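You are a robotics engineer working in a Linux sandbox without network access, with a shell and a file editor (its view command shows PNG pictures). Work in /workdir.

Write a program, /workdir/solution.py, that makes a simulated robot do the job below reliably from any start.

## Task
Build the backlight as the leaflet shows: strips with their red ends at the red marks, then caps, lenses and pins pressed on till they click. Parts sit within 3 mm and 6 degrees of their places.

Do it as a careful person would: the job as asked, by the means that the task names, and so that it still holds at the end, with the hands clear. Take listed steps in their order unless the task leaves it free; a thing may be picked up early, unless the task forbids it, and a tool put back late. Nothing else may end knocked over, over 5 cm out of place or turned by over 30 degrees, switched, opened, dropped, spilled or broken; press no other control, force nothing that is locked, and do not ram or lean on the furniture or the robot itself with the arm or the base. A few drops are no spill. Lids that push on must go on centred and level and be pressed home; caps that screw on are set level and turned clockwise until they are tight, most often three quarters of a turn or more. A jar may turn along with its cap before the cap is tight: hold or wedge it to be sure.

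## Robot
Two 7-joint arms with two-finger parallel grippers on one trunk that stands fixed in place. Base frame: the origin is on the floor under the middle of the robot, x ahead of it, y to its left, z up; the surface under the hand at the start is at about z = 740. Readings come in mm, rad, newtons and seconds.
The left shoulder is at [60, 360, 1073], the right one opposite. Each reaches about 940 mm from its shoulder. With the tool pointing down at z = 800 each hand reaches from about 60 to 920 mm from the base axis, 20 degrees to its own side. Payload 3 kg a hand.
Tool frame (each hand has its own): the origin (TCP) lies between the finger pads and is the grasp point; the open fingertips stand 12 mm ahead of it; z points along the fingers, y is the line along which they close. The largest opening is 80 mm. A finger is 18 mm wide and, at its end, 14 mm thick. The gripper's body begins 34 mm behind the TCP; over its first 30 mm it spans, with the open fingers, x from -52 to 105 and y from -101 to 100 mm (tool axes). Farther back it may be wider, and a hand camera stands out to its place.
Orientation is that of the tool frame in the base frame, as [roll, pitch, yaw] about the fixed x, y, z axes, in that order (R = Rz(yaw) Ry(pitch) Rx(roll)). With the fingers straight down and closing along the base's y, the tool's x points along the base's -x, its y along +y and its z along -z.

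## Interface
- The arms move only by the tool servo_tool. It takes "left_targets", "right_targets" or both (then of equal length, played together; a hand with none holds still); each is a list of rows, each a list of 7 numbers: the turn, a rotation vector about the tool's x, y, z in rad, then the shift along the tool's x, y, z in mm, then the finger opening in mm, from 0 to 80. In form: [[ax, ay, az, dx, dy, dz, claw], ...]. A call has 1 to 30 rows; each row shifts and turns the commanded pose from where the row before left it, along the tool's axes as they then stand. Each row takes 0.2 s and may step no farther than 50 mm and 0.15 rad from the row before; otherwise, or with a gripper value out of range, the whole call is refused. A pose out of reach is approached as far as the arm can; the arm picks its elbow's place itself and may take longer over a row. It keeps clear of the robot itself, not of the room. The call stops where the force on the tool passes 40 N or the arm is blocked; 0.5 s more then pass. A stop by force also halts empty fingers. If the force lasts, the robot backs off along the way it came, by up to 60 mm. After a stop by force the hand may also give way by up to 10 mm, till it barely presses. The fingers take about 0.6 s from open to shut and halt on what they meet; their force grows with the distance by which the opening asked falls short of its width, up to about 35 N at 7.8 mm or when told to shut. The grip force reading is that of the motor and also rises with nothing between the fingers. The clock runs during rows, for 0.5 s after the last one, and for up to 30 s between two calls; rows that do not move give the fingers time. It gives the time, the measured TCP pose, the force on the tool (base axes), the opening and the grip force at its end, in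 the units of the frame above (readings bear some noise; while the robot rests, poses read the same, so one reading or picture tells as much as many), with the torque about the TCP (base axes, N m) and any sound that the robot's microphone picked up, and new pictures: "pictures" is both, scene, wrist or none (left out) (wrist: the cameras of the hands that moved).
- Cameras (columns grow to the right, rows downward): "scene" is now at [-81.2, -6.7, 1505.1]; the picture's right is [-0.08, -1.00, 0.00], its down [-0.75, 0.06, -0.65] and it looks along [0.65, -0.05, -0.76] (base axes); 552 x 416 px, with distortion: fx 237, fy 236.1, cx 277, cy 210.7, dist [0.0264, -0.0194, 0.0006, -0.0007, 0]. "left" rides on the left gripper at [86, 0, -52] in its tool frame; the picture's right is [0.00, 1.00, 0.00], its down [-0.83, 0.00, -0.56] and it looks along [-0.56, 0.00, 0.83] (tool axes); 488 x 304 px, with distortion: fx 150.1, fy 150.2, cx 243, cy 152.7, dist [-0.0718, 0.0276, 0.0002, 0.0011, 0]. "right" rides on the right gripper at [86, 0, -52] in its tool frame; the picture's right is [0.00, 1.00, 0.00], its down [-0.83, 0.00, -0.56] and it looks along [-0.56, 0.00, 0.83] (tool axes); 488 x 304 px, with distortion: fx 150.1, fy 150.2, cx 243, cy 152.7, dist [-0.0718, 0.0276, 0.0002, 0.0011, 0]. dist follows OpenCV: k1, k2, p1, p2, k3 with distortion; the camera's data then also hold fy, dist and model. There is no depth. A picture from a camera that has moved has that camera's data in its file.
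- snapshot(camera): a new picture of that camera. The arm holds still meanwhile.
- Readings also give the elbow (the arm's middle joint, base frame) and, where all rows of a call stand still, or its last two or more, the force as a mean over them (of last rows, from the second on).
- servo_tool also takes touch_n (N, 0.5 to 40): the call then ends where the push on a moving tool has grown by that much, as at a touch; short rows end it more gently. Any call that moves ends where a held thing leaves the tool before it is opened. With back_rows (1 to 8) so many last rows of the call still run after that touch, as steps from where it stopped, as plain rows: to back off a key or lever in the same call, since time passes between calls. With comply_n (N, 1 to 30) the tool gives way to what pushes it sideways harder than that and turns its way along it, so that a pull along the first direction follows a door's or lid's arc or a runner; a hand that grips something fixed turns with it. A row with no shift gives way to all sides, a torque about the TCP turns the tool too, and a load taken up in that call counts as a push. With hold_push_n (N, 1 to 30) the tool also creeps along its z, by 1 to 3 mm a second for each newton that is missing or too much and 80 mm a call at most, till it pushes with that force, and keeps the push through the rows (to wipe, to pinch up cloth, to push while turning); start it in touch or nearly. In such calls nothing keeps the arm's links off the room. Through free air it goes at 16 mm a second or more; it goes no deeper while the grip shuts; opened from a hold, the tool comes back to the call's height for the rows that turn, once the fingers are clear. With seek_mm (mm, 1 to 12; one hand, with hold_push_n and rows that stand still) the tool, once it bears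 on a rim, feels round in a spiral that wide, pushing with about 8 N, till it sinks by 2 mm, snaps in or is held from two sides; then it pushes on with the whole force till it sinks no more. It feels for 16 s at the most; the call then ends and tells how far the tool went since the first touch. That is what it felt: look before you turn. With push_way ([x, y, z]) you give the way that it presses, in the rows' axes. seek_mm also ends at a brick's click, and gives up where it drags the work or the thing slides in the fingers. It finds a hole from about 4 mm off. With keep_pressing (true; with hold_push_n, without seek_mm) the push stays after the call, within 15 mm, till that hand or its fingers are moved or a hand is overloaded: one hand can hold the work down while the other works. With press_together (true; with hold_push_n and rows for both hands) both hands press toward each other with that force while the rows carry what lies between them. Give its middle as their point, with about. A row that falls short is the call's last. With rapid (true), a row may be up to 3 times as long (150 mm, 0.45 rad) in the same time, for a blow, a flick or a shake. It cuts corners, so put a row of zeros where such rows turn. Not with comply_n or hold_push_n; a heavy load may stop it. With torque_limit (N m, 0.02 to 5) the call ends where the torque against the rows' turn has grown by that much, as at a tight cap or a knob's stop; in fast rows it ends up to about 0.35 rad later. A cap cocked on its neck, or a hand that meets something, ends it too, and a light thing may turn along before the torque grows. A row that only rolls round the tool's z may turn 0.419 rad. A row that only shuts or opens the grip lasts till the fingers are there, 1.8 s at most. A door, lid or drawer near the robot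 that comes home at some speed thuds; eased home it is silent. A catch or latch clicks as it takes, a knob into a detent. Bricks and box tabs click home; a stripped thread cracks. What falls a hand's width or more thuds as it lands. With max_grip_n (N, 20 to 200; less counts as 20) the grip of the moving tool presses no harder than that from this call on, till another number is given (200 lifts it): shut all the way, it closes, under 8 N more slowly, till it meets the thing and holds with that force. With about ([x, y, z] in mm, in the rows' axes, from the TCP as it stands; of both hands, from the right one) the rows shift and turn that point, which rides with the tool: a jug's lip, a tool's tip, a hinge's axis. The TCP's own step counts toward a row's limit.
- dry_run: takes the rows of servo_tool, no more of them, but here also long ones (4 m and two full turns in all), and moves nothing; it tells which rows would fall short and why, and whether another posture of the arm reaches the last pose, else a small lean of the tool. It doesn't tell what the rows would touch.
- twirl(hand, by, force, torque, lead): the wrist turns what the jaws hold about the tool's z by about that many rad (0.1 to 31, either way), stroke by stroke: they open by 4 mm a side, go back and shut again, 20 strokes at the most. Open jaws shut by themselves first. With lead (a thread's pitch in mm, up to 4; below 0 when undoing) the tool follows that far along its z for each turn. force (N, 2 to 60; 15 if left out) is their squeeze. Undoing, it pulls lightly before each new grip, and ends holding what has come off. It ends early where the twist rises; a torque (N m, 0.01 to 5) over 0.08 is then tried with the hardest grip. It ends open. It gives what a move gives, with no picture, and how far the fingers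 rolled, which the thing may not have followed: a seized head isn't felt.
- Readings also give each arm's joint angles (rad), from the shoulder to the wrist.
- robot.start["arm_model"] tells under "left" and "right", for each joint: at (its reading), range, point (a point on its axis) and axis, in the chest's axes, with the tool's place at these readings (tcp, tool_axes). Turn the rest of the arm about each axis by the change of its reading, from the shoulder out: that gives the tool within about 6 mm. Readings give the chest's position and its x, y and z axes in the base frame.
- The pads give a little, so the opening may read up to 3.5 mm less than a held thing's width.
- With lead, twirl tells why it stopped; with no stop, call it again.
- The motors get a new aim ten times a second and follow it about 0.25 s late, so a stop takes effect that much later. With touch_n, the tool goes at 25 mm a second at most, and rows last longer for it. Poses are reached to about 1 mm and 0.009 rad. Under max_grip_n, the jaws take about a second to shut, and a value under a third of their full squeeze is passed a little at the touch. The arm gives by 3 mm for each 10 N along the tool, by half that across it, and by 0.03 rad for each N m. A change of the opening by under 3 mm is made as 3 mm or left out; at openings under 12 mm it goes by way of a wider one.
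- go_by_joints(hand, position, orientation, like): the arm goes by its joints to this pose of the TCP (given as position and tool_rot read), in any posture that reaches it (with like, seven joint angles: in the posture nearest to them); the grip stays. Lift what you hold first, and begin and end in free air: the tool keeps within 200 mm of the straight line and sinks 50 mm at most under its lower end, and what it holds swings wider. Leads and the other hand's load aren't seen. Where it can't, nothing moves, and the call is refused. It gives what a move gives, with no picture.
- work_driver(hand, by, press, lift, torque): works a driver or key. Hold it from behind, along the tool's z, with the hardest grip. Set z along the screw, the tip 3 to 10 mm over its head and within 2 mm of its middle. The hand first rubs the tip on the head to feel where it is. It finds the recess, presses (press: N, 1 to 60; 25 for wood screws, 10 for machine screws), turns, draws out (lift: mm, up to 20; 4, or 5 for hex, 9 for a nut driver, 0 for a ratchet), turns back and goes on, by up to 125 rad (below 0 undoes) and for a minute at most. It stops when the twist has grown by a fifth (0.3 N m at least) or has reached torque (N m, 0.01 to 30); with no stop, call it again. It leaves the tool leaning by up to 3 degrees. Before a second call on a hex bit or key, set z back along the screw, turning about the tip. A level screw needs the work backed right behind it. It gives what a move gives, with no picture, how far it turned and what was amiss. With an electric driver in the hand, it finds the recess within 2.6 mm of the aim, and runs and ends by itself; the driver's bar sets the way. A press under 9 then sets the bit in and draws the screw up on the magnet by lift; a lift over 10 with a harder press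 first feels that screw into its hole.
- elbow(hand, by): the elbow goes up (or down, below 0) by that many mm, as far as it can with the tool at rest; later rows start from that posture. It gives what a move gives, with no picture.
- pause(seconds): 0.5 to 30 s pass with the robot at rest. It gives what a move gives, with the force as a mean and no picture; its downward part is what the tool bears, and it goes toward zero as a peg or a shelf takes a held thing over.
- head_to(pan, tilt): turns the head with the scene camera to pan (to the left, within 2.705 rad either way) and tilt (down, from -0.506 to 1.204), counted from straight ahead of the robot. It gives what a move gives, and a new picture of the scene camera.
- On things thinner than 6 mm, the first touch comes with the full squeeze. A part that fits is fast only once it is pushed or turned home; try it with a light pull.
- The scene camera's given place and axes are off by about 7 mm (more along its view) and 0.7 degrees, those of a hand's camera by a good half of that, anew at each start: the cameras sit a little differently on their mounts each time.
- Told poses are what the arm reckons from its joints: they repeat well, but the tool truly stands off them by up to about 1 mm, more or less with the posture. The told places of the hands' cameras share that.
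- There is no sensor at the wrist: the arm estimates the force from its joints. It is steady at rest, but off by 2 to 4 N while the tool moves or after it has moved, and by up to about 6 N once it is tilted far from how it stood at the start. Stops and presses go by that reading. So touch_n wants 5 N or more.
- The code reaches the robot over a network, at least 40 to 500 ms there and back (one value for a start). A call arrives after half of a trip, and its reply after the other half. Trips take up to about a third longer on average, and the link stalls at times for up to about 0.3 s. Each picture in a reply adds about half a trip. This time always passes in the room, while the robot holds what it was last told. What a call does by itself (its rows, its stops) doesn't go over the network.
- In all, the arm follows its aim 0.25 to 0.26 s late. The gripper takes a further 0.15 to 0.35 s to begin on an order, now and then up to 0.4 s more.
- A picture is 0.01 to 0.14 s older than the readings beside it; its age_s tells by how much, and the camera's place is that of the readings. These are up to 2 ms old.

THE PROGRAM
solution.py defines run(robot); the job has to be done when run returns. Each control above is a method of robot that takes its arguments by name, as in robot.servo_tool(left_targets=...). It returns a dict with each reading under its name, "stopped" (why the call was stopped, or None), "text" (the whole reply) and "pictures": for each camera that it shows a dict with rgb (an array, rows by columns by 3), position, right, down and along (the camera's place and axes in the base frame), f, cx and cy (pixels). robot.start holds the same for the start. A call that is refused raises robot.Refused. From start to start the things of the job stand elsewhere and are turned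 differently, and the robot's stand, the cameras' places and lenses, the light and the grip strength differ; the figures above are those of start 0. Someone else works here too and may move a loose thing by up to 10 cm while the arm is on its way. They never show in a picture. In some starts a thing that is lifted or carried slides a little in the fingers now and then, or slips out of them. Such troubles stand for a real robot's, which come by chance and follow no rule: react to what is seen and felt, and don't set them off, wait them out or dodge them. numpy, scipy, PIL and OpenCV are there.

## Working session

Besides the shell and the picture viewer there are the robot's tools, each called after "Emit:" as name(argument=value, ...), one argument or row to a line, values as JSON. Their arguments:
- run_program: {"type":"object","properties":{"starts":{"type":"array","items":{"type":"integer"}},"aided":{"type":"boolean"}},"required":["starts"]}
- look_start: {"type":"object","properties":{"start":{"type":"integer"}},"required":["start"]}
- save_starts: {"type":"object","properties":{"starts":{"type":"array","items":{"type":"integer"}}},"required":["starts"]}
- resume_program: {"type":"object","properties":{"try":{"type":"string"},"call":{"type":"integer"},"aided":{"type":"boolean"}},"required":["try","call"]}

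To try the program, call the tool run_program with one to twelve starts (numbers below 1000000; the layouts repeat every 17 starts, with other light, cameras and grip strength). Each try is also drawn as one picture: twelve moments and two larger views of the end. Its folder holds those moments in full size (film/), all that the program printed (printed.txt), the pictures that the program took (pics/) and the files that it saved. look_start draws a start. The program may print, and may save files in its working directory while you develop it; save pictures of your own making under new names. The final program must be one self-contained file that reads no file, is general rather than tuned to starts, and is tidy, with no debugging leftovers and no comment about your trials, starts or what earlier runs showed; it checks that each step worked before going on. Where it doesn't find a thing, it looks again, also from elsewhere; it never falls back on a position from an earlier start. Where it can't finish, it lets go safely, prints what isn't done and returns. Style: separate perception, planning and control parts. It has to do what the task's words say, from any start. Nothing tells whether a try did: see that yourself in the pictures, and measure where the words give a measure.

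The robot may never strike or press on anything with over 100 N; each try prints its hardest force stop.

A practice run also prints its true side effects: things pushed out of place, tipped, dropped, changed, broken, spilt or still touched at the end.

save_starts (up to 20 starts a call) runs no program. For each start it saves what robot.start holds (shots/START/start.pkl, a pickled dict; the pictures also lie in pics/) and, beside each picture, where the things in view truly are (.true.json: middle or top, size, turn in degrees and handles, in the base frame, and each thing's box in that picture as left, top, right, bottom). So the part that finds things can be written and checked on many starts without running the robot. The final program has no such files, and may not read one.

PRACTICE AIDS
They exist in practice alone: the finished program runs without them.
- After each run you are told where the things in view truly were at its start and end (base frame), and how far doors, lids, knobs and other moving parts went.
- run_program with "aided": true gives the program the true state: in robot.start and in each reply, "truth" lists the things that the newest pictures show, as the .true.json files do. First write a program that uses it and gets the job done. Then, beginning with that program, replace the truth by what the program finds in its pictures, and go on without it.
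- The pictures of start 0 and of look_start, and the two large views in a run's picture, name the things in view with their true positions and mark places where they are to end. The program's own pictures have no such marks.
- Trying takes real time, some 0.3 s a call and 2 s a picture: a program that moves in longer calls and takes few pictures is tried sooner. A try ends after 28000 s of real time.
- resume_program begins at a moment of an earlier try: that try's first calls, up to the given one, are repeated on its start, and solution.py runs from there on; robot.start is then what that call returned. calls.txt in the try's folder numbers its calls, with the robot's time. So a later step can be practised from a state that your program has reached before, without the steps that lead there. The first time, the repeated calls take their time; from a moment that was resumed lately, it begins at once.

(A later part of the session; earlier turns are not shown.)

```bash
cd /workdir && cat src/d_arm.py
```

```text
# =============================================================================
# Control
# =============================================================================

class Setback(Exception):
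    """A step did not work; the job takes stock and tries again."""


@dataclass
class Load:
    """What a hand holds: a strip (part None) or a part, with its frame in the tool's."""
    part: Part
    hold: Frame
    transfer: Transfer

    @property
    def points(self):
        return self.hold(np.vstack(self.part.kind.pieces if self.part else STRIP_PIECES))


class Arm:
    """One arm: turns routes of poses into rows and keeps its latest readings."""

    LONGEST_ROW = 47.0
    WIDEST_TURN = 0.14
    SETTLING_ROWS = 3
    PRESS_STEP, GIVE_SIDEWAYS, OUTWARD_CREEP = 2.0, 0.08, 0.08
    SEARCH = ((0, 0), (1, 0), (-1, 0), (0, 1), (0, -1), (2, 0), (-2, 0), (1, 1), (-1, -1), (1, -1), (-1, 1))

    def __init__(self, robot, side):
        self.robot, self.side = robot, side
        self.optics, self.reach = Optics(), Reach(robot.start, side)
        self.reading = robot.start
        self.claw = min(self.opening, 80.0)
        self.load = None
        self.clicked = False
        self._start_afresh()

    @property
    def tool(self):
        turn = Rotation.from_euler("xyz", self.reading[f"{self.side}_tool_rot"])
        return Frame(self.reading[f"{self.side}_position"], turn.as_matrix())

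    @property
    def opening(self):
        return float(self.reading[f"{self.side}_opening"])

    @property
    def force(self):
        return vec(*self.reading[f"{self.side}_contact_force"])

    @property
    def stands(self):
        """Where the tool is, as against where it was sent."""
        return Pose.near(self.tool, self.pose.yaw)

    @property
    def load_points(self):
        return self.load.points if self.load else np.zeros((0, 3))

    def _start_afresh(self):
        """After a stop, the next rows start from where the tool stands."""
        self.aim = self.tool
        roll = self.reach.mirror * self.reading[f"{self.side}_joint angles"][6]
        self.pose = Pose.near(self.aim, self.reach.outward(self.aim.origin) + roll)

    def move(self, *route, claw=None, pace=LONGEST_ROW, rest=0, pictures=None, **options):
        """Follows the route and then rests for some rows; returns why it stopped, or None."""
        self.claw = self.claw if claw is None else float(np.clip(claw, 0, 80))
        steps, here = [], self.pose
        for goal in route:
            if not np.allclose([*goal.position, goal.yaw, goal.lean], [*here.position, here.yaw, here.lean],
                               rtol=0, atol=1e-4):
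                steps += here.steps_to(goal, pace, self.WIDEST_TURN)
                here = goal
        steps += [None] * max(rest, not steps)
        for first in range(0, len(steps), 30):
            rows = []
            for pose in steps[first:first + 30]:
                row = Frame() if pose is None else self.aim.inverse() @ pose.frame
                rows.append([*Rotation.from_matrix(row.axes).as_rotvec().tolist(), *row.origin.tolist(), self.claw])
                if pose is not None:
                    self.aim, self.pose = pose.frame, pose
            if pictures and first + 30 >= len(steps):
                options["pictures"] = pictures
            self.reading = self.robot.servo_tool(**{f"{self.side}_targets": rows}, **options)
            stopped = self.reading["stopped"] or ("out of reach" if "out of reach" in self.reading["text"] else None)
            heard = str(self.reading.get("heard"))
            self.clicked = (self.clicked or "snap" in heard or "click" in heard) and "pop" not in heard
            if stopped:
                self._start_afresh()
            if self.load and self.opening < 3:
                self.load = None
                raise Setback(f"the {self.side} hand lost its load")
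            if stopped:
                return stopped
        return None

    def travel(self, route, **options):
        """Follows a route through free air and makes sure that the tool has arrived."""
        for _ in range(3):
            if len(route) > 1 and self.reach.swivel(self.tool, self.reading[f"{self.side}_elbow"]) > 25 * DEG:
                self.reading = self.robot.elbow(hand=self.side, by=300)
            stopped = self.move(*route, rest=self.SETTLING_ROWS, **options)
            if stopped and stopped != "out of reach":
                raise Setback(f"the {self.side} arm stopped on its way: {stopped}")
            miss = route[-1].frame.inverse() @ self.tool
            if np.linalg.norm(miss.origin) < 2.5 and Rotation.from_matrix(miss.axes).magnitude() < 0.025:
                return
            if np.linalg.norm(miss.origin) > 25:
                break
            self.move(rest=self.SETTLING_ROWS)
            self._start_afresh()
            route = route[-1:]
        raise Setback(f"the {self.side} arm did not arrive")

    def look(self, route, **options):
        """Follows a route and returns the hand camera's view from its end."""
        self.travel(route, pictures="wrist", **options)
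        pictures = self.reading["pictures"]
        if self.side not in pictures:
            pictures = self.robot.snapshot(camera=self.side)["pictures"]
        return View(pictures[self.side], self.optics, self.tool, self.opening, self.load_points)

    def rise(self, height):
        """Goes straight up, out of any touch."""
        self.move(self.pose.raised(height), pace=20, rest=self.SETTLING_ROWS)
        self._start_afresh()

    def lower(self, goal, beyond=0.0):
        """Goes down to the goal, or that far beyond it, unless it touches first.

        The way is corrected by what the tool now stands off its aim, and ends
        in a straight descent.  Returns how far above the goal the tool ends.
        """
        stands = self.stands
        aim = Pose(goal.position + self.pose.position - stands.position,
                   goal.yaw + self.pose.yaw - stands.yaw, goal.lean + self.pose.lean - stands.lean)
        above = aim.raised(0.7 * max(0.0, self.pose.position[2] - aim.position[2]))
        stopped = self.move(above, aim.raised(-beyond), pace=4, rest=1, touch_n=6)
        # The force reading drifts while the tool moves, so an early stop is tried once more.
        if stopped and self.height_over(goal) > 3:
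            self.move(self.pose.raised(-self.height_over(goal) - beyond), pace=3, rest=1, touch_n=6)
        return self.height_over(goal)

    def height_over(self, pose):
        return self.tool.origin[2] - pose.position[2]

    def take(self, part, transfer):
        """From above the pick, goes down and shuts the fingers on a part or a strip."""
        if self.lower(transfer.pick, transfer.spare) > 2:
            raise Setback("the fingers met something on their way down")
        hold = Frame(self.tool.inverse()(transfer.pick.position) * (1, 0, 1)) @ transfer.hold
        self.move(claw=0, rest=2)
        if self.opening < 3 or transfer.seating and not -4.5 < self.opening - transfer.width < 1:
            self.release(transfer.opening)
            raise Setback("the fingers did not find what was seen")
        self.load = Load(part, hold, transfer)

    def release(self, opening):
        self.load = None
        self.move(claw=opening, rest=1)
        self.rise(30)

    def press(self, force, floor):
        """From a touch, presses straight down until it clicks, the push has that force or the tool is at floor.

        The arm tends outward as it presses, so it is held back and gives way to what it feels from the side.
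        """
        inward = -self.OUTWARD_CREEP * heading(self.reach.outward(self.pose.position))
        for _ in range(14):
            if self.clicked or self.force[2] >= force or self.height_over(floor) < 0:
                return
            aside = self.GIVE_SIDEWAYS * self.force * (1, 1, 0)
            if self.move(self.pose.moved(self.PRESS_STEP * (inward - UP) + aside)):
                return

    def ease_off(self):
        """Takes back the push."""
        self.move(self.stands, pace=8, rest=1)

    def feel_in(self, put, entry, force, stride):
        """Sets the load down at put and round about it until, with that force, it sinks to entry above it.

        Returns the pose at which it went in, or None.
        """
        for x, y in self.SEARCH:
            goal = put.moved(stride * rotation(0, 0, put.yaw) @ vec(x, y, 0))
            self.lower(goal, beyond=1)
            self.press(force, goal.raised(entry))
            if self.clicked or self.height_over(goal) < entry:
                return goal
            self.ease_off()
            self.rise(6)
        return None
```

```bash
cd /workdir && cat src/e_job.py
```

```text
# =============================================================================
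# The job
# =============================================================================

class Job:
    """Works through the leaflet's steps; after a setback it takes stock and goes on."""

    STAGES = (None, CAP, LENS, PIN)
    PATIENCE = 7
    HOVER = 22.0
    CLOSE_LOOK = 125.0

    def __init__(self, robot):
        self.scene = Scene()
        self.arms = {side: Arm(robot, side) for side in ("left", "right")}
        self.surveys = 0
        self.attempts = []

    def build(self):
        if self.persevere(self.get_ready, lambda: all(arm.optics.calibrated for arm in self.arms.values())):
            all(self.finish_stage(kind) for kind in self.STAGES)

    def persevere(self, step, done, limit=PATIENCE):
        """Repeats a step until done() holds, taking stock after each setback; returns whether it came to hold."""
        setbacks, upset = 0, False
        for _ in range(3 * limit):
            if done() or setbacks > limit:
                break
            try:
                if upset:
                    self.take_stock()
                upset = False
                step()
            except Setback as setback:
                print(f"Trying again: {setback}.")
                setbacks, upset = setbacks + 1, True
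                self.get_clear()
        return done()

    def finish_stage(self, kind):
        for _ in range(3):
            while self.scene.open_seats(kind):
                count = len(self.scene.open_seats(kind))
                if not self.persevere(lambda: self.advance(kind), lambda: len(self.scene.open_seats(kind)) < count):
                    return False
            if self.confirm(kind):
                return True
        return False

    def advance(self, kind):
        """One pick, unless a hand is loaded already, and one put."""
        if not any(arm.load for arm in self.arms.values()):
            self.fetch_part(kind) if kind else self.fetch_strip()
        for arm in self.arms.values():
            if arm.load and not arm.load.transfer.seating:
                self.set_down(arm)
            elif arm.load:
                self.seat_part(arm) if kind else self.lay_strip(arm)

    # Getting about

    def plan(self, without=None):
        return Planner(self.scene, self.arms, without)

    def way(self, arm, goal):
        """A route to the goal, with the other arm out of the way."""
        for other in self.arms.values():
            if other is not arm:
                self.park(other)
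        return self.route(arm, goal)

    def route(self, arm, goal):
        load = arm.load_points
        if arm.load and not arm.load.part:
            load = np.vstack([load, load + 15 * UP])
        route = goal and self.plan().route(arm.side, goal, load)
        if not route:
            raise Setback(f"the {arm.side} arm finds no way")
        return route

    def park(self, arm):
        parking = self.plan().parking(arm.side)
        if np.linalg.norm(arm.pose.position - parking.position) > 20:
            arm.travel(self.route(arm, parking))

    def look_at(self, arm, point, distance=CLOSE_LOOK, slant=0.0, yaws=Planner.YAWS):
        _, pose = self.plan().look(arm.side, point, distance, slant, yaws)
        return arm.look(self.way(arm, pose))

    def nearest_arm(self, point):
        plan = self.plan()
        return min(self.arms.values(), key=lambda arm: plan.look(arm.side, point, self.CLOSE_LOOK)[0]
                   + apart(point, arm.reach.shoulder) / 100)

    def get_clear(self):
        """Lifts the hands out of the work."""
        for arm in self.arms.values():
            with contextlib.suppress(Setback):
                if arm.pose.position[2] < self.scene.table + 120:
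                    arm.rise(45)
                    arm.move(arm.reach.within(arm.pose, 640), rest=1)

    def wind_up(self):
        """Lets go of what is still held, clears the hands and tells what isn't done."""
        for step in (self.let_go, self.park):
            for arm in self.arms.values():
                try:
                    step(arm)
                except Setback as setback:
                    print(f"While clearing up: {setback}.")
                    self.get_clear()
        undone = [str(seat) for seat in self.scene.seats if not seat.filled]
        print("Not done: " + ", ".join(undone) if undone else "The backlight is built.")

    def let_go(self, arm):
        """Puts a load back where it came from."""
        if arm.load:
            transfer = arm.load.transfer
            arm.travel(self.way(arm, transfer.pick.raised(self.HOVER)))
            arm.lower(transfer.pick, beyond=1)
            arm.release(transfer.opening)

    # Taking stock

    def overlook(self, arm):
        return [arm.look(self.way(arm, pose), claw=None if arm.load else 30)
                for pose in self.plan().stations(arm.side, self.surveys)]

    def take_stock(self):
        """Surveys the whole table, each time from other places; returns each arm's views."""
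        views = {}
        for side, arm in self.arms.items():
            views[side] = self.overlook(arm)
            if not arm.optics.calibrated:
                balance_colours(views[side], self.scene.table)
        self.surveys += 1
        self.scene.survey(views["left"] + views["right"])
        if "chassis" not in self.scene.furniture:
            raise Setback("the chassis is not in sight")
        return views

    def get_ready(self):
        """Finds everything, feels for the table's height and calibrates the hand cameras on the chassis."""
        views = self.take_stock()
        self.feel_table(self.arms["right"])
        for side in ("right", "left"):
            arm = self.arms[side]
            views[side] += [arm.look(self.way(arm, pose), claw=50) for pose in self.plan().calibration_looks(side)]
            chassis = calibrate(views[side], Frame.level((*self.scene.chassis.origin[:2], self.scene.table),
                                                         self.scene.chassis.yaw))
            if chassis is None:
                raise Setback(f"the {side} camera's views of the chassis don't agree")
        self.scene.survey(views["left"] + views["right"])

    def feel_table(self, arm):
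        touch = self.plan().probe(arm.side)
        arm.travel(self.way(arm, touch and touch.raised(25)), claw=13)
        height = arm.lower(touch, beyond=15)
        arm.rise(30)
        if abs(height) > 14:
            raise Setback("the table is not where it was expected")
        self.scene.table += height

    def track_chassis(self, view):
        chassis = self.scene.track_chassis(view)
        if chassis is None:
            raise Setback("the chassis is not where it was")
        return chassis

    def confirm(self, kind):
        """Looks over the seats of one kind; those seen to be empty count as open again."""
        seats = [seat for seat in self.scene.seats if seat.kind is kind]
        unseen = list(seats)

        def look():
            point = self.scene.chassis(unseen[0].point * (0.8, 0.5, 1))
            view = self.look_at(self.nearest_arm(point), point, 200)
            self.track_chassis(view)
            for seat in [seat for seat in unseen if apart(self.scene.chassis(seat.point), view.camera.origin) < 170]:
                filled = self.scene.shows_filled(view, seat)
                if filled is not None:
                    seat.filled = bool(filled)
                    unseen.remove(seat)

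        self.persevere(look, lambda: not unseen, 2)
        return all(seat.filled for seat in seats)

    def tried(self, point):
        return sum(apart(point, other) < 15 for other in self.attempts)

    # Strips

    def choose_strip(self):
        """The strip to take next, with the way to take it; what lies on top or over the chassis goes first."""
        def rank(strip):
            in_the_way = self.scene.over_chassis(strip(np.vstack(STRIP_PIECES))).any()
            return (self.tried(strip.origin) + 3 * self.scene.buried(strip) - 2 * in_the_way,
                    apart(strip.origin, self.scene.chassis.origin))

        for strip in sorted(self.scene.strips, key=rank):
            transfer = self.plan(strip).strip_transfer(strip)
            if transfer:
                return strip, transfer
        raise Setback("no strip that can be taken is in sight")

    def fetch_strip(self):
        strip, transfer = self.choose_strip()
        self.attempts.append(strip.origin)
        arm = self.arms[transfer.side]
        view = arm.look(self.way(arm, transfer.pick.raised(30)), claw=transfer.opening)
        seen = fit_strip([view], strip, (3, 3, 1, 0.02, 0.01, 0.02))
        if seen is None:
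            raise Setback("a strip is not where it was")
        transfer.pick = self.plan().laying(arm.side, transfer.hold, seen)
        arm.take(None, transfer)
        self.scene.forget(strip)

    def lay_strip(self, arm):
        width = arm.load.transfer.width
        _, choice = self.plan().rib(arm.side, arm.load.hold, width)
        if choice is None:
            self.let_go(arm)
            raise Setback("no rib can be reached with the strip")
        seat, put = choice
        for height in (50, 20):
            view = arm.look(self.way(arm, put.raised(height)) if height > 30 else [put.raised(height)])
            hold = strip_in_hand(view, arm.load.hold)
            if hold is None:
                self.let_go(arm)
                raise Setback("the strip has shifted in the hand")
            arm.load.hold = hold
            put = self.plan().laying(arm.side, hold, self.track_chassis(view) @ Frame(seat.point))
        arm.clicked = False
        if arm.feel_in(put, 2, 9, 0.9) is None:
            raise Setback("the strip did not go over its studs")
        arm.ease_off()
        arm.release(width + 6)
        view = self.look_at(arm, self.scene.chassis(seat.point), 170)
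        seat.filled = True
        self.track_chassis(view)
        if not self.scene.shows_filled(view, seat):
            seat.filled = False
            raise Setback("the strip does not lie flat on its rib")

    # Caps, lenses and pins

    def choose_part(self, kind):
        """The most promising part; from afar a lens and a pin may be taken for each other."""
        def doubt(part):
            return self.tried(part.centre) + 1.5 * (part.kind is not kind) + 0.5 * (not part.upright)

        parts = [part for part in self.scene.parts if part.kind is kind
                 or CAP not in (kind, part.kind) and not self.tried(part.centre)]
        if not parts:
            raise Setback(f"no loose {kind.name} is in sight")
        return min(parts, key=lambda part: (doubt(part), apart(part.centre, self.scene.chassis.origin)))

    def examine(self, views, part):
        """Replaces a part in the scene by what these close views show."""
        self.scene.forget(part)
        sightings = identify(views, part, 6)
        if min(sighting.quality for sighting in sightings) < 0.35:
            raise Setback(f"a {part.kind.name} is not where it was")
        part = self.scene.settle(sightings, self.scene.ground())
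        self.scene.parts.append(part)
        return part

    def inspect(self, arm, part):
        """Looks closely at a part and its neighbours; returns the part, or None if it is gone, and the views."""
        views = [self.look_at(arm, part.centre)]
        self.scene.review(views[0], part.centre, 50)
        near = [other for other in self.scene.parts
                if (other.kind is CAP) == (part.kind is CAP) and apart(other.centre, part.centre) < 30]
        if not near:
            return None, views
        part = min(near, key=lambda other: apart(other.centre, part.centre))
        if not part.upright and not part.inverted:
            yaws = part.yaw + (np.pi / 2 if part.kind is PIN else 0) + vec(0, -20, 20, 180, 160, 200) * DEG
            _, pose = self.plan().look(arm.side, part.centre, 110, 30 * DEG, yaws)
            if pose:
                views.append(arm.look(self.way(arm, pose)))
                part = self.examine(views, part)
        return part, views

    def fetch_part(self, kind):
        part = self.choose_part(kind)
        self.attempts.append(part.centre)
        part, views = self.inspect(self.nearest_arm(part.centre), part)
        for _ in range(3):
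            if part is None or part.kind is not kind:
                return
            transfer = self.plan(part).part_transfer(part)
            if transfer is None:
                raise Setback(f"a {kind.name} can't be taken")
            arm, planned = self.arms[transfer.side], part
            if views[0].optics is not arm.optics:
                views = [self.look_at(arm, part.centre)]
            hover = arm.look(self.way(arm, transfer.pick.raised(self.HOVER)), claw=transfer.opening)
            part = self.examine(views + [hover], part)
            if (part.kind is kind and np.linalg.norm(part.centre - planned.centre) < 2
                    and part.frame.axis @ planned.frame.axis > np.cos(8 * DEG)):
                break
            views.append(hover)
        else:
            raise Setback(f"the views of a {kind.name} don't agree")
        transfer.pick = transfer.pick.moved(part.centre - planned.centre)
        arm.take(part, transfer)
        self.scene.forget(part)

    def seat_part(self, arm):
        part, grip, transfer = arm.load.part, arm.load.hold.origin, arm.load.transfer
        _, choice = self.plan().seat(arm.side, part.kind, grip, transfer.put_lean)
        if choice is None:
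            transfer.seating = False
            raise Setback(f"no seat can be reached with the {part.kind.name}")
        seat, put = choice
        transfer.seating = False
        chassis = self.track_chassis(arm.look(self.way(arm, put.raised(self.HOVER))))
        arm.clicked = False
        put = arm.feel_in(Pose.placing(grip, chassis(seat.point), put.yaw, put.lean), part.kind.entry, 13, 1.2)
        if put is None:
            raise Setback(f"the {part.kind.name} did not go onto its seat")
        arm.press(27, put.raised(-0.8))
        arm.ease_off()
        centre = arm.tool(grip) - arm.height_over(put) * UP
        arm.release(transfer.width + 8)
        if not arm.clicked:
            self.press_from_above(arm, part.kind, centre)
        seat.filled = arm.clicked
        if not seat.filled:
            raise Setback(f"the {part.kind.name} did not click")

    def press_from_above(self, arm, kind, centre):
        """Presses a part home with the fingertips, which stay apart for a pin's spike."""
        home = Planner.pressing(arm.pose, centre + kind.half_height * UP)
        arm.travel([home.raised(self.HOVER)], claw=8.5 if kind is PIN else 0)
        arm.lower(home)
        arm.press(45, home.raised(-3))
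        arm.ease_off()
        arm.rise(30)

    def set_down(self, arm):
        """Puts a part down in its new attitude, on a place that a look has shown to be free."""
        part, transfer = arm.load.part, arm.load.transfer
        _, choice = self.plan().place(arm.side, part, arm.load.hold, transfer.put_lean)
        if choice is None:
            self.let_go(arm)
            raise Setback(f"there is no place for the {part.kind.name}")
        place, put = choice
        view = self.look_at(arm, place)
        self.scene.review(view, place, 50)
        in_holder = place[2] > self.scene.table + 1
        seen = find_hole(view, place) if in_holder else place
        if seen is None or not (in_holder or is_table(view.colours(place + ring(15, 0))).mean() > 0.7):
            raise Setback(f"the place for the {part.kind.name} is not free")
        put = put.moved(seen - place)
        arm.travel(self.way(arm, put.raised(self.HOVER)))
        arm.clicked = False
        if not in_holder:
            arm.lower(put, beyond=0.5)
        elif arm.feel_in(put, 2, 5, 1.4) is None:
            self.let_go(arm)
            raise Setback("the pin did not go into the holder")
        part = Part.at(part.kind, arm.tool @ arm.load.hold)
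        arm.release(transfer.width + 12)
        self.scene.parts.append(replace(part, centre=seen + part.clearance * UP))


def run(robot):
    job = Job(robot)
    try:
        job.build()
    finally:
        job.wind_up()
```

```bash
cd /workdir && cat dev/harness.py dev/xj.py dev/lib.py dev/gal.py dev/xd.py dev/show.sh dev/mk.sh dev/ed.py; cat /tmp/g2.py; cat /tmp/p4.py
```

```text
# ---- development harness (not part of the final program) ----
import pickle as _pickle, traceback as _tb, time as _time, os as _os
np.set_printoptions(precision=2, suppress=True, linewidth=170)
import sys as _sys, types as _types
def _expose():
    m=_types.ModuleType('solmod'); _sys.modules['solmod']=m
    for k,v in list(globals().items()):
        if isinstance(v,type) and v.__module__ in (__name__,'solmod') or isinstance(v,_types.FunctionType) and v.__module__==__name__:
            v.__module__='solmod'; setattr(m,k,v)
class Recorder:
    def __init__(s, robot, verbose=True):
        s._r=robot; s.start={'arm_model':_pickle.load(open('/workdir/shots/0/start.pkl','rb'))['arm_model'],**robot.start}; s.Refused=robot.Refused; s.log=[]; s.n=0; s.verbose=verbose; s.truth=robot.start.get('truth'); s.t0=_time.time(); s.last=robot.start
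        s._keep('start',{},robot.start)
    def _keep(s,name,k,r):
        q={a:b for a,b in r.items() if a!='pictures'}
        q['pictures']={c:{**p,'rgb':cv2.imencode('.png',np.asarray(p['rgb']))[1].tobytes()} for c,p in (r.get('pictures') or {}).items()}
        s.log.append((name,k,q))
    def __getattr__(s,name):
        f=getattr(s._r,name)
        def call(**k):
            r=f(**k); s.n+=1; s._keep(name,k,r)
            if r.get('truth'): s.truth=r['truth']
            if 'clock' in r: s.last=r
            extra=[l for l in r['text'].split('\n') if l and not l.startswith(('left_','right_','chest','head','clock','picture','stops so far','left joints allow','right joints allow'))]
            if s.verbose or [l for l in extra if 'changed by as much' not in l and l!='heard: snap']:
                hs=[h for h in ('left','right') if h+'_targets' in k or k.get('hand')==h]
                o={a:b for a,b in k.items() if not a.endswith('_targets')}
                (s.__dict__.get('say') or print)(f'      >',name if name!='servo_tool' else '',*[f"{h[0].upper()}{len(k.get(h+'_targets',[]))} {r[h+'_position']} F{r[h+'_contact_force']} op{r[h+'_opening']}/{r[h+'_grasp_force']}" for h in hs if h+'_position' in r],o or '',' | '.join(extra).replace('the force on the tool changed by as much as was asked; the commanded pose now lies on the row\'s line, as far along as the tool got','TOUCH'))
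            return r
        return call
    def save(s):
        _pickle.dump(s.log,open('log.pkl','wb'))
        print('wall',round(_time.time()-s.t0),'calls',s.n)
def run(robot):
    _expose(); rec=Recorder(robot)
    try: experiment(rec)
    except Exception: print(_tb.format_exc())
    finally: rec.save()
_DETAIL=[]; _STATES={}; CAP_CLOCK=1300
_LAY={0:(563,-34),1:(501,-53),2:(694,-14),3:(607,89),4:(641,-55),5:(614,-8),6:(570,-6),7:(532,-157),8:(620,20),9:(608,-80),10:(654,39),11:(636,-151),12:(583,1),13:(619,-9),14:(694,-2),15:(612,7),16:(713,-3)}
class _Stop(BaseException): pass
def _f(p): return f'({p.position[0]:.0f},{p.position[1]:.0f},{p.position[2]:.1f} y{p.yaw/DEG:.0f} l{p.lean/DEG:.0f})'
def _p(p): return 'gone' if p is None else f'{p.kind.name}{p.centre.round(1)} t{p.tilt/DEG:.0f} y{wrap(p.yaw)/DEG:.0f}'
def _wrap(cls,name,after=None,before=None):
    f=getattr(cls,name)
    def g(self,*a,**k):
        if before: before(self,*a,**k)
        r=f(self,*a,**k)
        if after: after(self,r,*a,**k)
        return r
    setattr(cls,name,g)
def _layout(rec):
    c=[t for t in rec.start.get('truth') or [] if 'chassis' in t['name']]
    return min(_LAY,key=lambda s:apart(_LAY[s],c[0]['centre'])) if c else None
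class _P(_pickle.Pickler):
    def persistent_id(s,o): return 'robot' if isinstance(o,Recorder) else o.name if isinstance(o,Kind) else None
def _dump(job):
    import io
    b=io.BytesIO(); keep=[a.reading for a in job.arms.values()]
    for a in job.arms.values(): a.reading={k:v for k,v in a.reading.items() if k not in('pictures','truth')}
    _P(b).dump(job)
    for a,r in zip(job.arms.values(),keep): a.reading=r
    return b.getvalue()
def _load(data,rec):
    import io
    class U(_pickle.Unpickler):
        def persistent_load(s,i): return rec if i=='robot' else {'cap':CAP,'lens':LENS,'pin':PIN}[i]
    return U(io.BytesIO(data)).load()
def instrument(rec,job):
    import builtins
    def log(*a):
        _DETAIL.append(f'[{rec.n}|{rec.last.get("clock")}] '+' '.join(map(str,a)))
    rec.say=log
    def loud(*a): builtins.print(f'[{rec.n}|{rec.last.get("clock"):.0f}]',*[str(x)[:160] if 'Traceback' not in str(x) else x for x in a]); log('!!',*a)
    globals()['print']=loud
    def near(p):
        T=[t for t in rec.truth or [] if t['name'].split()[-1] in ('cap','lens','pin')]
        if not T or p is None: return ''
        t=min(T,key=lambda t:np.linalg.norm(t['centre']-p.centre)); return f"T {t['name'].split()[-1]} d{(t['centre']-p.centre).round(1)} t{t['tilt']} y{t['yaw']}"
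    def surveyed(s,r,views):
        log('SURVEY',round(s.table,1),{n[:3]:(*f.origin[:2].round().astype(int).tolist(),round(f.yaw/DEG)) for n,f in s.furniture.items()},'strips',len(s.strips),{k.name:len(s.loose(k)) for k in (CAP,LENS,PIN)})
    def check(s,*a,**k):
        if rec.last.get('clock',0)>rec.cap: raise _Stop()
    rec.cap=rec.last.get('clock',0)+CAP_CLOCK
    _wrap(Job,'advance',before=lambda s,k: (_STATES.__setitem__(rec.n,_dump(s)),log('ADVANCE',k and k.name),check(s)))
    _wrap(Job,'take_stock',before=check)
    _wrap(Scene,'survey',surveyed)
    _wrap(Scene,'track_chassis',lambda s,r,v: log('  chassis',r and (r.origin.round(1),round(r.yaw/DEG,2))))
    _wrap(Scene,'shows_filled',lambda s,r,v,seat: r or log('  filled?',seat,r))
    _wrap(Job,'inspect',lambda s,r,arm,part: log('INSPECT',arm.side,_p(r[0]),near(r[0] or part)))
    _wrap(Job,'examine',lambda s,r,views,part: log('  examine',len(views),_p(r),'q',rec.q,near(r)))
    idf=identify
    def ident(*a,**k):
        r=idf(*a,**k); rec.q=[round(float(x.quality),2) for x in r]; return r
    globals()['identify']=ident
    sih=strip_in_hand
    def sih2(view,hold):
        r=sih(view,hold); log('  in hand',r and ((hold.inverse()@r).origin.round(1),(Rotation.from_matrix((hold.inverse()@r).axes).as_rotvec()/DEG).round(1))); return r
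    globals()['strip_in_hand']=sih2
    def lowered(s,r,goal,beyond=0):
        log('  lower',s.side,_f(goal),'over',round(r,1),'xy',(s.tool.origin-goal.position)[:2].round(1),'yaw',round((Pose.near(s.tool,goal.yaw).yaw-goal.yaw)/DEG,2),'F',s.force,'touch' if s.reading['stopped'] else '','CLICK'*s.clicked); s.goal=goal
    _wrap(Arm,'lower',lowered)
    _wrap(Arm,'take',lambda s,r,part,tr: log('  grip',s.opening,(s.load.hold if part else s.load.hold.inverse()).origin.round(1),'seating' if tr.seating else f'put lean {tr.put_lean/DEG:.0f}'))
    st=lambda s: f'F{s.force} over {s.height_over(s.goal):.1f} xy {(s.tool.origin-s.goal.position)[:2].round(1)}'
    mv=Arm.move
    def move(s,*a,**k):
        r=mv(s,*a,**k)
        if getattr(s,'trace',None) is not None: s.trace.append(f"{s.force[2]:.0f}/{np.hypot(*s.force[:2]):.0f}@{s.height_over(s.goal):.1f}"+'!'*s.clicked+'#'*bool(r))
        return r
    Arm.move=move
    def pressed(s,r,f,floor):
        if s.trace: log('  PRESS',f,*s.trace,'xy',(s.tool.origin-s.goal.position)[:2].round(1),'op',s.opening)
        s.trace=None
    _wrap(Arm,'press',pressed,lambda s,*a: setattr(s,'trace',[]))
    _wrap(Job,'press_from_above',before=lambda s,*a: log('  FROM ABOVE'))
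    _wrap(Job,'seat_part',lambda s,r,arm: log('SEATED',sum(x.filled for x in s.scene.seats)))
    _wrap(Job,'set_down',lambda s,r,arm: log('SET DOWN'))
    _wrap(Job,'lay_strip',lambda s,r,arm: log('LAID'))
def _resumed(rec):
    """the state saved at the moment that a resumed try begins with"""
    import glob
    if rec.start.get('clock',0)<1: return None
    run,call=open('/workdir/dev/resume.txt').read().split()
    job=_load(_pickle.load(open(glob.glob(f'/workdir/runs/{run}/states.pkl')[0],'rb'))[int(call)],rec); rec.n=int(call)
    for a in job.arms.values(): a.reading=rec.start
    return job
def scenario(rec,job): job.build()
def experiment(rec):
    rec.verbose=False
    job=_resumed(rec) or Job(rec); instrument(rec,job)
    try:
        try: scenario(rec,job)
        finally: job.wind_up()
    except _Stop: print('clock cap')
    except Exception: print(_tb.format_exc())
    open('detail.txt','w').write('\n'.join(_DETAIL)+'\n'); _pickle.dump(_STATES,open('states.pkl','wb'))
import glob,pickle,json,sys,time
_src=''.join(open(f).read() for f in sorted(glob.glob('/workdir/src/*.py')))
open('/tmp/_all.py','w').write(_src)
sys.path.insert(0,'/tmp')
from _all import *
import _all; sys.modules['solmod']=_all
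np.set_printoptions(precision=2, suppress=True, linewidth=170)
def mkview(r,h,optics): return View(r['pictures'][h],optics,Frame(r[h+'_position'],Rotation.from_euler('xyz',r[h+'_tool_rot']).as_matrix()),r[h+'_opening'])
def truth(s):
    things={}
    for c in ('scene','left','right'):
        for t in json.load(open(f'/workdir/shots/{s}/pics/000_{c}.true.json'))['things']: things[(t['name'],tuple(t['centre']))]=t
    return list(things.values())
def draw(view,items,k=3,crop=None):
    im=cv2.resize(view.rgb.clip(0,255).astype(np.uint8),None,fx=k,fy=k,interpolation=cv2.INTER_CUBIC)
    for j,(frame,of) in enumerate(items):
        o=of(frame.inverse()(view.camera.origin)); P=frame(o.points)
        if not len(P): continue
        vis,found,n,off=view.find_edges(P,o,frame.axes,2); px=view.project(P)
        for p,a,b,d in zip(px,vis,found,off):
            if a: cv2.circle(im,tuple(((p+.5)*k*16).astype(int).tolist()),16,(0,255,0) if b and abs(d)<.7 else (255,0,255),-1,cv2.LINE_AA,4)
    if crop is not None:
        c=view.project(crop[0]); r=crop[1]
        im=cv2.getRectSubPix(im,(int(2*r*k),int(2*r*k)),tuple(((c+.5)*k).tolist()))
    return im
def sheet(ims,cols,path='/workdir/v/a.png'):
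    H=max(i.shape[0] for i in ims);W=max(i.shape[1] for i in ims)
    ims=[cv2.copyMakeBorder(i,0,H-i.shape[0],0,W-i.shape[1],0) for i in ims]
    while len(ims)%cols: ims.append(ims[0]*0)
    cv2.imwrite(path,np.vstack([np.hstack(ims[i:i+cols]) for i in range(0,len(ims),cols)])[...,::-1])
def loadlog(run):
    L=pickle.load(open(glob.glob(f'/workdir/runs/{run}*/log.pkl')[0],'rb'))
    for n,k,q in L:
        for p in q['pictures'].values():
            if isinstance(p['rgb'],bytes): p['rgb']=cv2.imdecode(np.frombuffer(p['rgb'],np.uint8),1)
    return L

def views(L,optics):
    out={}; last=None
    for i,(n,k,q) in enumerate(L):
        if 'clock' in q: last=q
        for h in ('left','right'):
            if h in q['pictures']: out[i,h]=mkview({**last,'pictures':q['pictures']},h,optics[h])
    return out
from scipy.optimize import least_squares
def dims(V,model,par,sig={},reaches=(3,2,1.5,1.5)):
    """model(p,view)->[(frame,outline)] with a point count that is stable under small changes"""
    names=list(par); x=np.array([par[n] for n in names],float); x0=x.copy(); S=np.array([sig.get(n,3.) for n in names])
    for reach in reaches:
        J=[];M=[];G=[]
        for v in V:
            items=model(dict(zip(names,x)),v); alts=[model(dict(zip(names,x+1e-4*e)),v) for e in np.eye(len(x))]
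            for j,(f,o) in enumerate(items):
                if not len(o.points) or any(len(a[j][1].points)!=len(o.points) for a in alts): continue
                P=f(o.points); vis,found,n,off=v.find_edges(P,o,f.axes,reach); b=v.project(P)
                J.append(np.array([((v.project(a[j][0](a[j][1].points))-b)*n).sum(1)*1e4 for a in alts]).T[found]); M.append(off[found])
        J=np.vstack(J);M=np.concatenate(M); d=np.zeros(len(x))
        for sc in (1.5,.8,.4,.4):
            w=1/(1+((M-J@d)/sc)**2)/.25; H=(J.T*w)@J+np.diag(1/S**2); d=np.linalg.solve(H,(J.T*w)@M-(x-x0)/S**2)
        x=x+d
    sd=np.sqrt(np.diag(np.linalg.inv(H)))
    print(' '.join(f'{n}={a:.2f}±{b:.2f}' for n,a,b in zip(names,x,sd)),'n',len(M),'med',np.median(abs(M-J@d)).round(2))
    return dict(zip(names,x))

def recal(run):
    """optics, scene after the calibration of a run of the whole job"""
    import os
    c=f'/tmp/cal_{run}.pkl'
    L=loadlog(run)
    if os.path.exists(c): return (L,*pickle.load(open(c,'rb')))
    import re
    D=open(f'/workdir/runs/{run}/detail.txt').read()
    m=re.findall(r'\[(\d+)\|[\d.]+\] SURVEY table ([\d.]+)',D); n,table=int(m[1][0]),float(m[1][1])
    O={h:Optics() for h in ('left','right')}; V=views(L[:n+1],O); V={k:v for k,v in V.items() if k[0]>0}
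    by={h:[v for (i,s),v in V.items() if s==h] for h in O}
    for h in O: balance_colours(by[h][:4],740)
    sc=Scene(); sc.furniture=find_furniture(by['left'][:4]+by['right'][:4],740); sc.table=table
    for h in O: calibrate(by[h],Frame.level((*sc.chassis.origin[:2],table),sc.chassis.yaw))
    sc.survey(by['left']+by['right'])
    pickle.dump((O,sc),open(c,'wb')); return L,O,sc

def state(run,n):
    """the job as it stood at the last ADVANCE up to call n"""
    import io
    S=pickle.load(open(f'/workdir/runs/{run}/states.pkl','rb')); k=max(x for x in S if x<=n)
    class U(pickle.Unpickler):
        def persistent_load(s,i): return None if i=='robot' else {'cap':CAP,'lens':LENS,'pin':PIN}[i]
    return U(io.BytesIO(S[k])).load()
def rawlog(run): return pickle.load(open(f'/workdir/runs/{run}/log.pkl','rb'))
def viewat(L,i,job):
    q=dict(L[i][2]); last=next(x[2] for x in L[i::-1] if 'clock' in x[2])
    h=next(h for h in ('left','right') if h in q['pictures']); p=dict(q['pictures'][h]); p['rgb']=cv2.imdecode(np.frombuffer(p['rgb'],np.uint8),1) if isinstance(p['rgb'],bytes) else p['rgb']
    return mkview({**last,'pictures':{h:p}},h,job.arms[h].optics)
def crop(view,point,r,k,marks=()):
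    im=cv2.resize((view.rgb*view.optics.gain).clip(0,255).astype(np.uint8),None,fx=k,fy=k,interpolation=cv2.INTER_CUBIC)
    for P in marks:
        for p in view.project(np.reshape(P,(-1,3))): cv2.circle(im,tuple(((p+.5)*k*16).astype(int).tolist()),14,(255,0,255),-1,cv2.LINE_AA,4)
    return cv2.getRectSubPix(im,(int(2*r*k),int(2*r*k)),tuple(((view.project(point)+.5)*k).tolist()))
import sys; sys.path.insert(0,'/workdir/dev')
from lib import *
def galleries():
    for s,n in ((22,313),(26,262),(28,288)):
        run=f'013_start{s}'; L=rawlog(run); job=state(run,n)
        idx=[i for i in range(n-16,n+1) if L[i][2]['pictures']][-8:]
        T={}
        for i in range(idx[0],len(L)):
            for t in L[i][2].get('truth') or []:
                if t['name'].split()[-1] in('lens','pin') and job.scene.over_chassis(vec(*t['centre'])): T[tuple(t['centre'])]=t
        T=[t for t in T.values() if not any(x.filled and apart(job.scene.chassis(x.point),t['centre'])<3 for x in job.scene.seats)]
        yield s,job,[viewat(L,i,job) for i in idx],T
def scenario(rec,job):
    lay=_layout(rec); print('layout',lay); rng=np.random.default_rng(lay)
    if lay in (5,9,11):
        seat_part=Job.seat_part; count={}
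        def gallery(s):
            for x,y,d,sl in ((0,0,260,0),(-90,0,200,0),(90,0,200,0),(-90,45,140,0),(90,45,140,0),(90,-45,140,0),(-90,-45,140,0),(0,0,170,25)):
                p=s.scene.chassis((x,y,FLOOR_HEIGHT))
                with contextlib.suppress(Setback): s.look_at(s.nearest_arm(p),p,d,sl*DEG)
            print('GALLERY')
        def dropping(s,arm):
            k=arm.load.part.kind; count[k.name]=count.get(k.name,0)+1
            if k is CAP or (k is LENS and count['lens']<=3): return seat_part(s,arm)
            spot=s.scene.chassis((rng.uniform(-150,150),rng.uniform(-90,90),rng.uniform(50,70)))
            arm.travel(s.way(arm,Pose(spot,arm.reach.outward(spot))))
            arm.release(30); print('DROPPED',k.name)
            if k is LENS and count['lens']<9: s.scene.open_seats(LENS)
        Job.seat_part=dropping
        job.persevere(job.get_ready, lambda: all(arm.optics.calibrated for arm in job.arms.values()))
        if job.finish_stage(None) and job.finish_stage(CAP):
            job.persevere(lambda: job.advance(LENS),lambda: count.get('lens',0)>=9,5)
            job.persevere(lambda: job.advance(PIN),lambda: count.get('pin',0)>=2,3)
            gallery(job); job.take_stock()
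    else: job.build()
#!/bin/bash
# show.sh run from to [all]
awk -F'[][|]' -v a=$2 -v b=$3 '$2>=a && $2<=b' /workdir/runs/$1/detail.txt | sed 's/stops so far: [0-9]*, the hardest at [0-9]* N//; s/array//g; s/  */ /g' | if [ -z "$4" ]; then grep -v '^\[[0-9|.]*\] >'; else cat; fi | cut -c1-${W:-170}
#!/bin/bash
# mk.sh [experiment files...] : builds solution.py with the harness
cd /workdir; cat src/*.py dev/harness.py "$@" > solution.py; python3 -m py_compile solution.py && echo built
def _p(p): return '/workdir/'+(p if '/' in p else 'src/'+p)
def sub(p,a,b,n=1):
    p=_p(p); s=open(p).read(); assert s.count(a)==n,(p,a,s.count(a)); open(p,'w').write(s.replace(a,b))
def between(p,a,b,new):
    p=_p(p); s=open(p).read(); i=s.index(a); j=s.index(b,i) if b else len(s); open(p,'w').write(s[:i]+new+s[j:])
import sys; sys.path.insert(0,'/workdir/dev')
from gal import *
from scipy.ndimage import median_filter
ims=[]
for s,job,V,T in galleries():
    print(s,[(t['name'][-4:],job.scene.chassis.inverse()(t['centre']).round().astype(int).tolist(),t['tilt']) for t in T])
    for v in (V[0],):
        ch=job.scene.track_chassis(v)
        P=grid(np.arange(-185,186),np.arange(-115,116),11); pts=ch(P)
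        c=v.colours_at(v.project(pts)); t=time.time()
        bx=median_filter(c,(1,61,1)); by=median_filter(c,(61,1,1)); b=np.where(abs(P[...,:1])>151,by,bx); D=c-b
        ch_=cv2.GaussianBlur(D@vec(-1,0,1),(0,0),2)
        ims+= [c.clip(0,255).astype(np.uint8),(128+1.5*D).clip(0,255).astype(np.uint8),np.dstack([128-5*ch_,128+0*ch_,128+5*ch_]).clip(0,255).astype(np.uint8)]
sheet([cv2.resize(i,None,fx=1.3,fy=1.3,interpolation=cv2.INTER_CUBIC) for i in ims],3)
import sys; sys.path.insert(0,'/workdir/dev')
from lib import *
run='015_start23'; L=rawlog(run); job=state(run,236)
p=vec(610.8,343.1,747); sc=job.scene
V=[viewat(L,i,job) for i in (236,237)]
sc.review(V[0],p,50); part=min(sc.parts,key=lambda q:apart(q.centre,p)); part=job.examine(V,part)
print([(q.kind.name,q.centre.round(),round(q.tilt/DEG),round(q.yaw/DEG)) for q in sc.parts if apart(q.centre,p)<70], sc.furniture['holder'].origin)
pl=job.plan(part); t=time.time()
for adv in (True,False):
    c,tr=pl._transfer(part,adv); print(adv,c,tr and (tr.pick,tr.hold.origin,tr.opening),time.time()-t)
for yaw in (15,30,45): 
    print(yaw,pl._grips(part,part.yaw-yaw*DEG,0,0,False))
print(pl.place(tr.side,part,tr.hold,tr.put_lean) if tr else '')
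```

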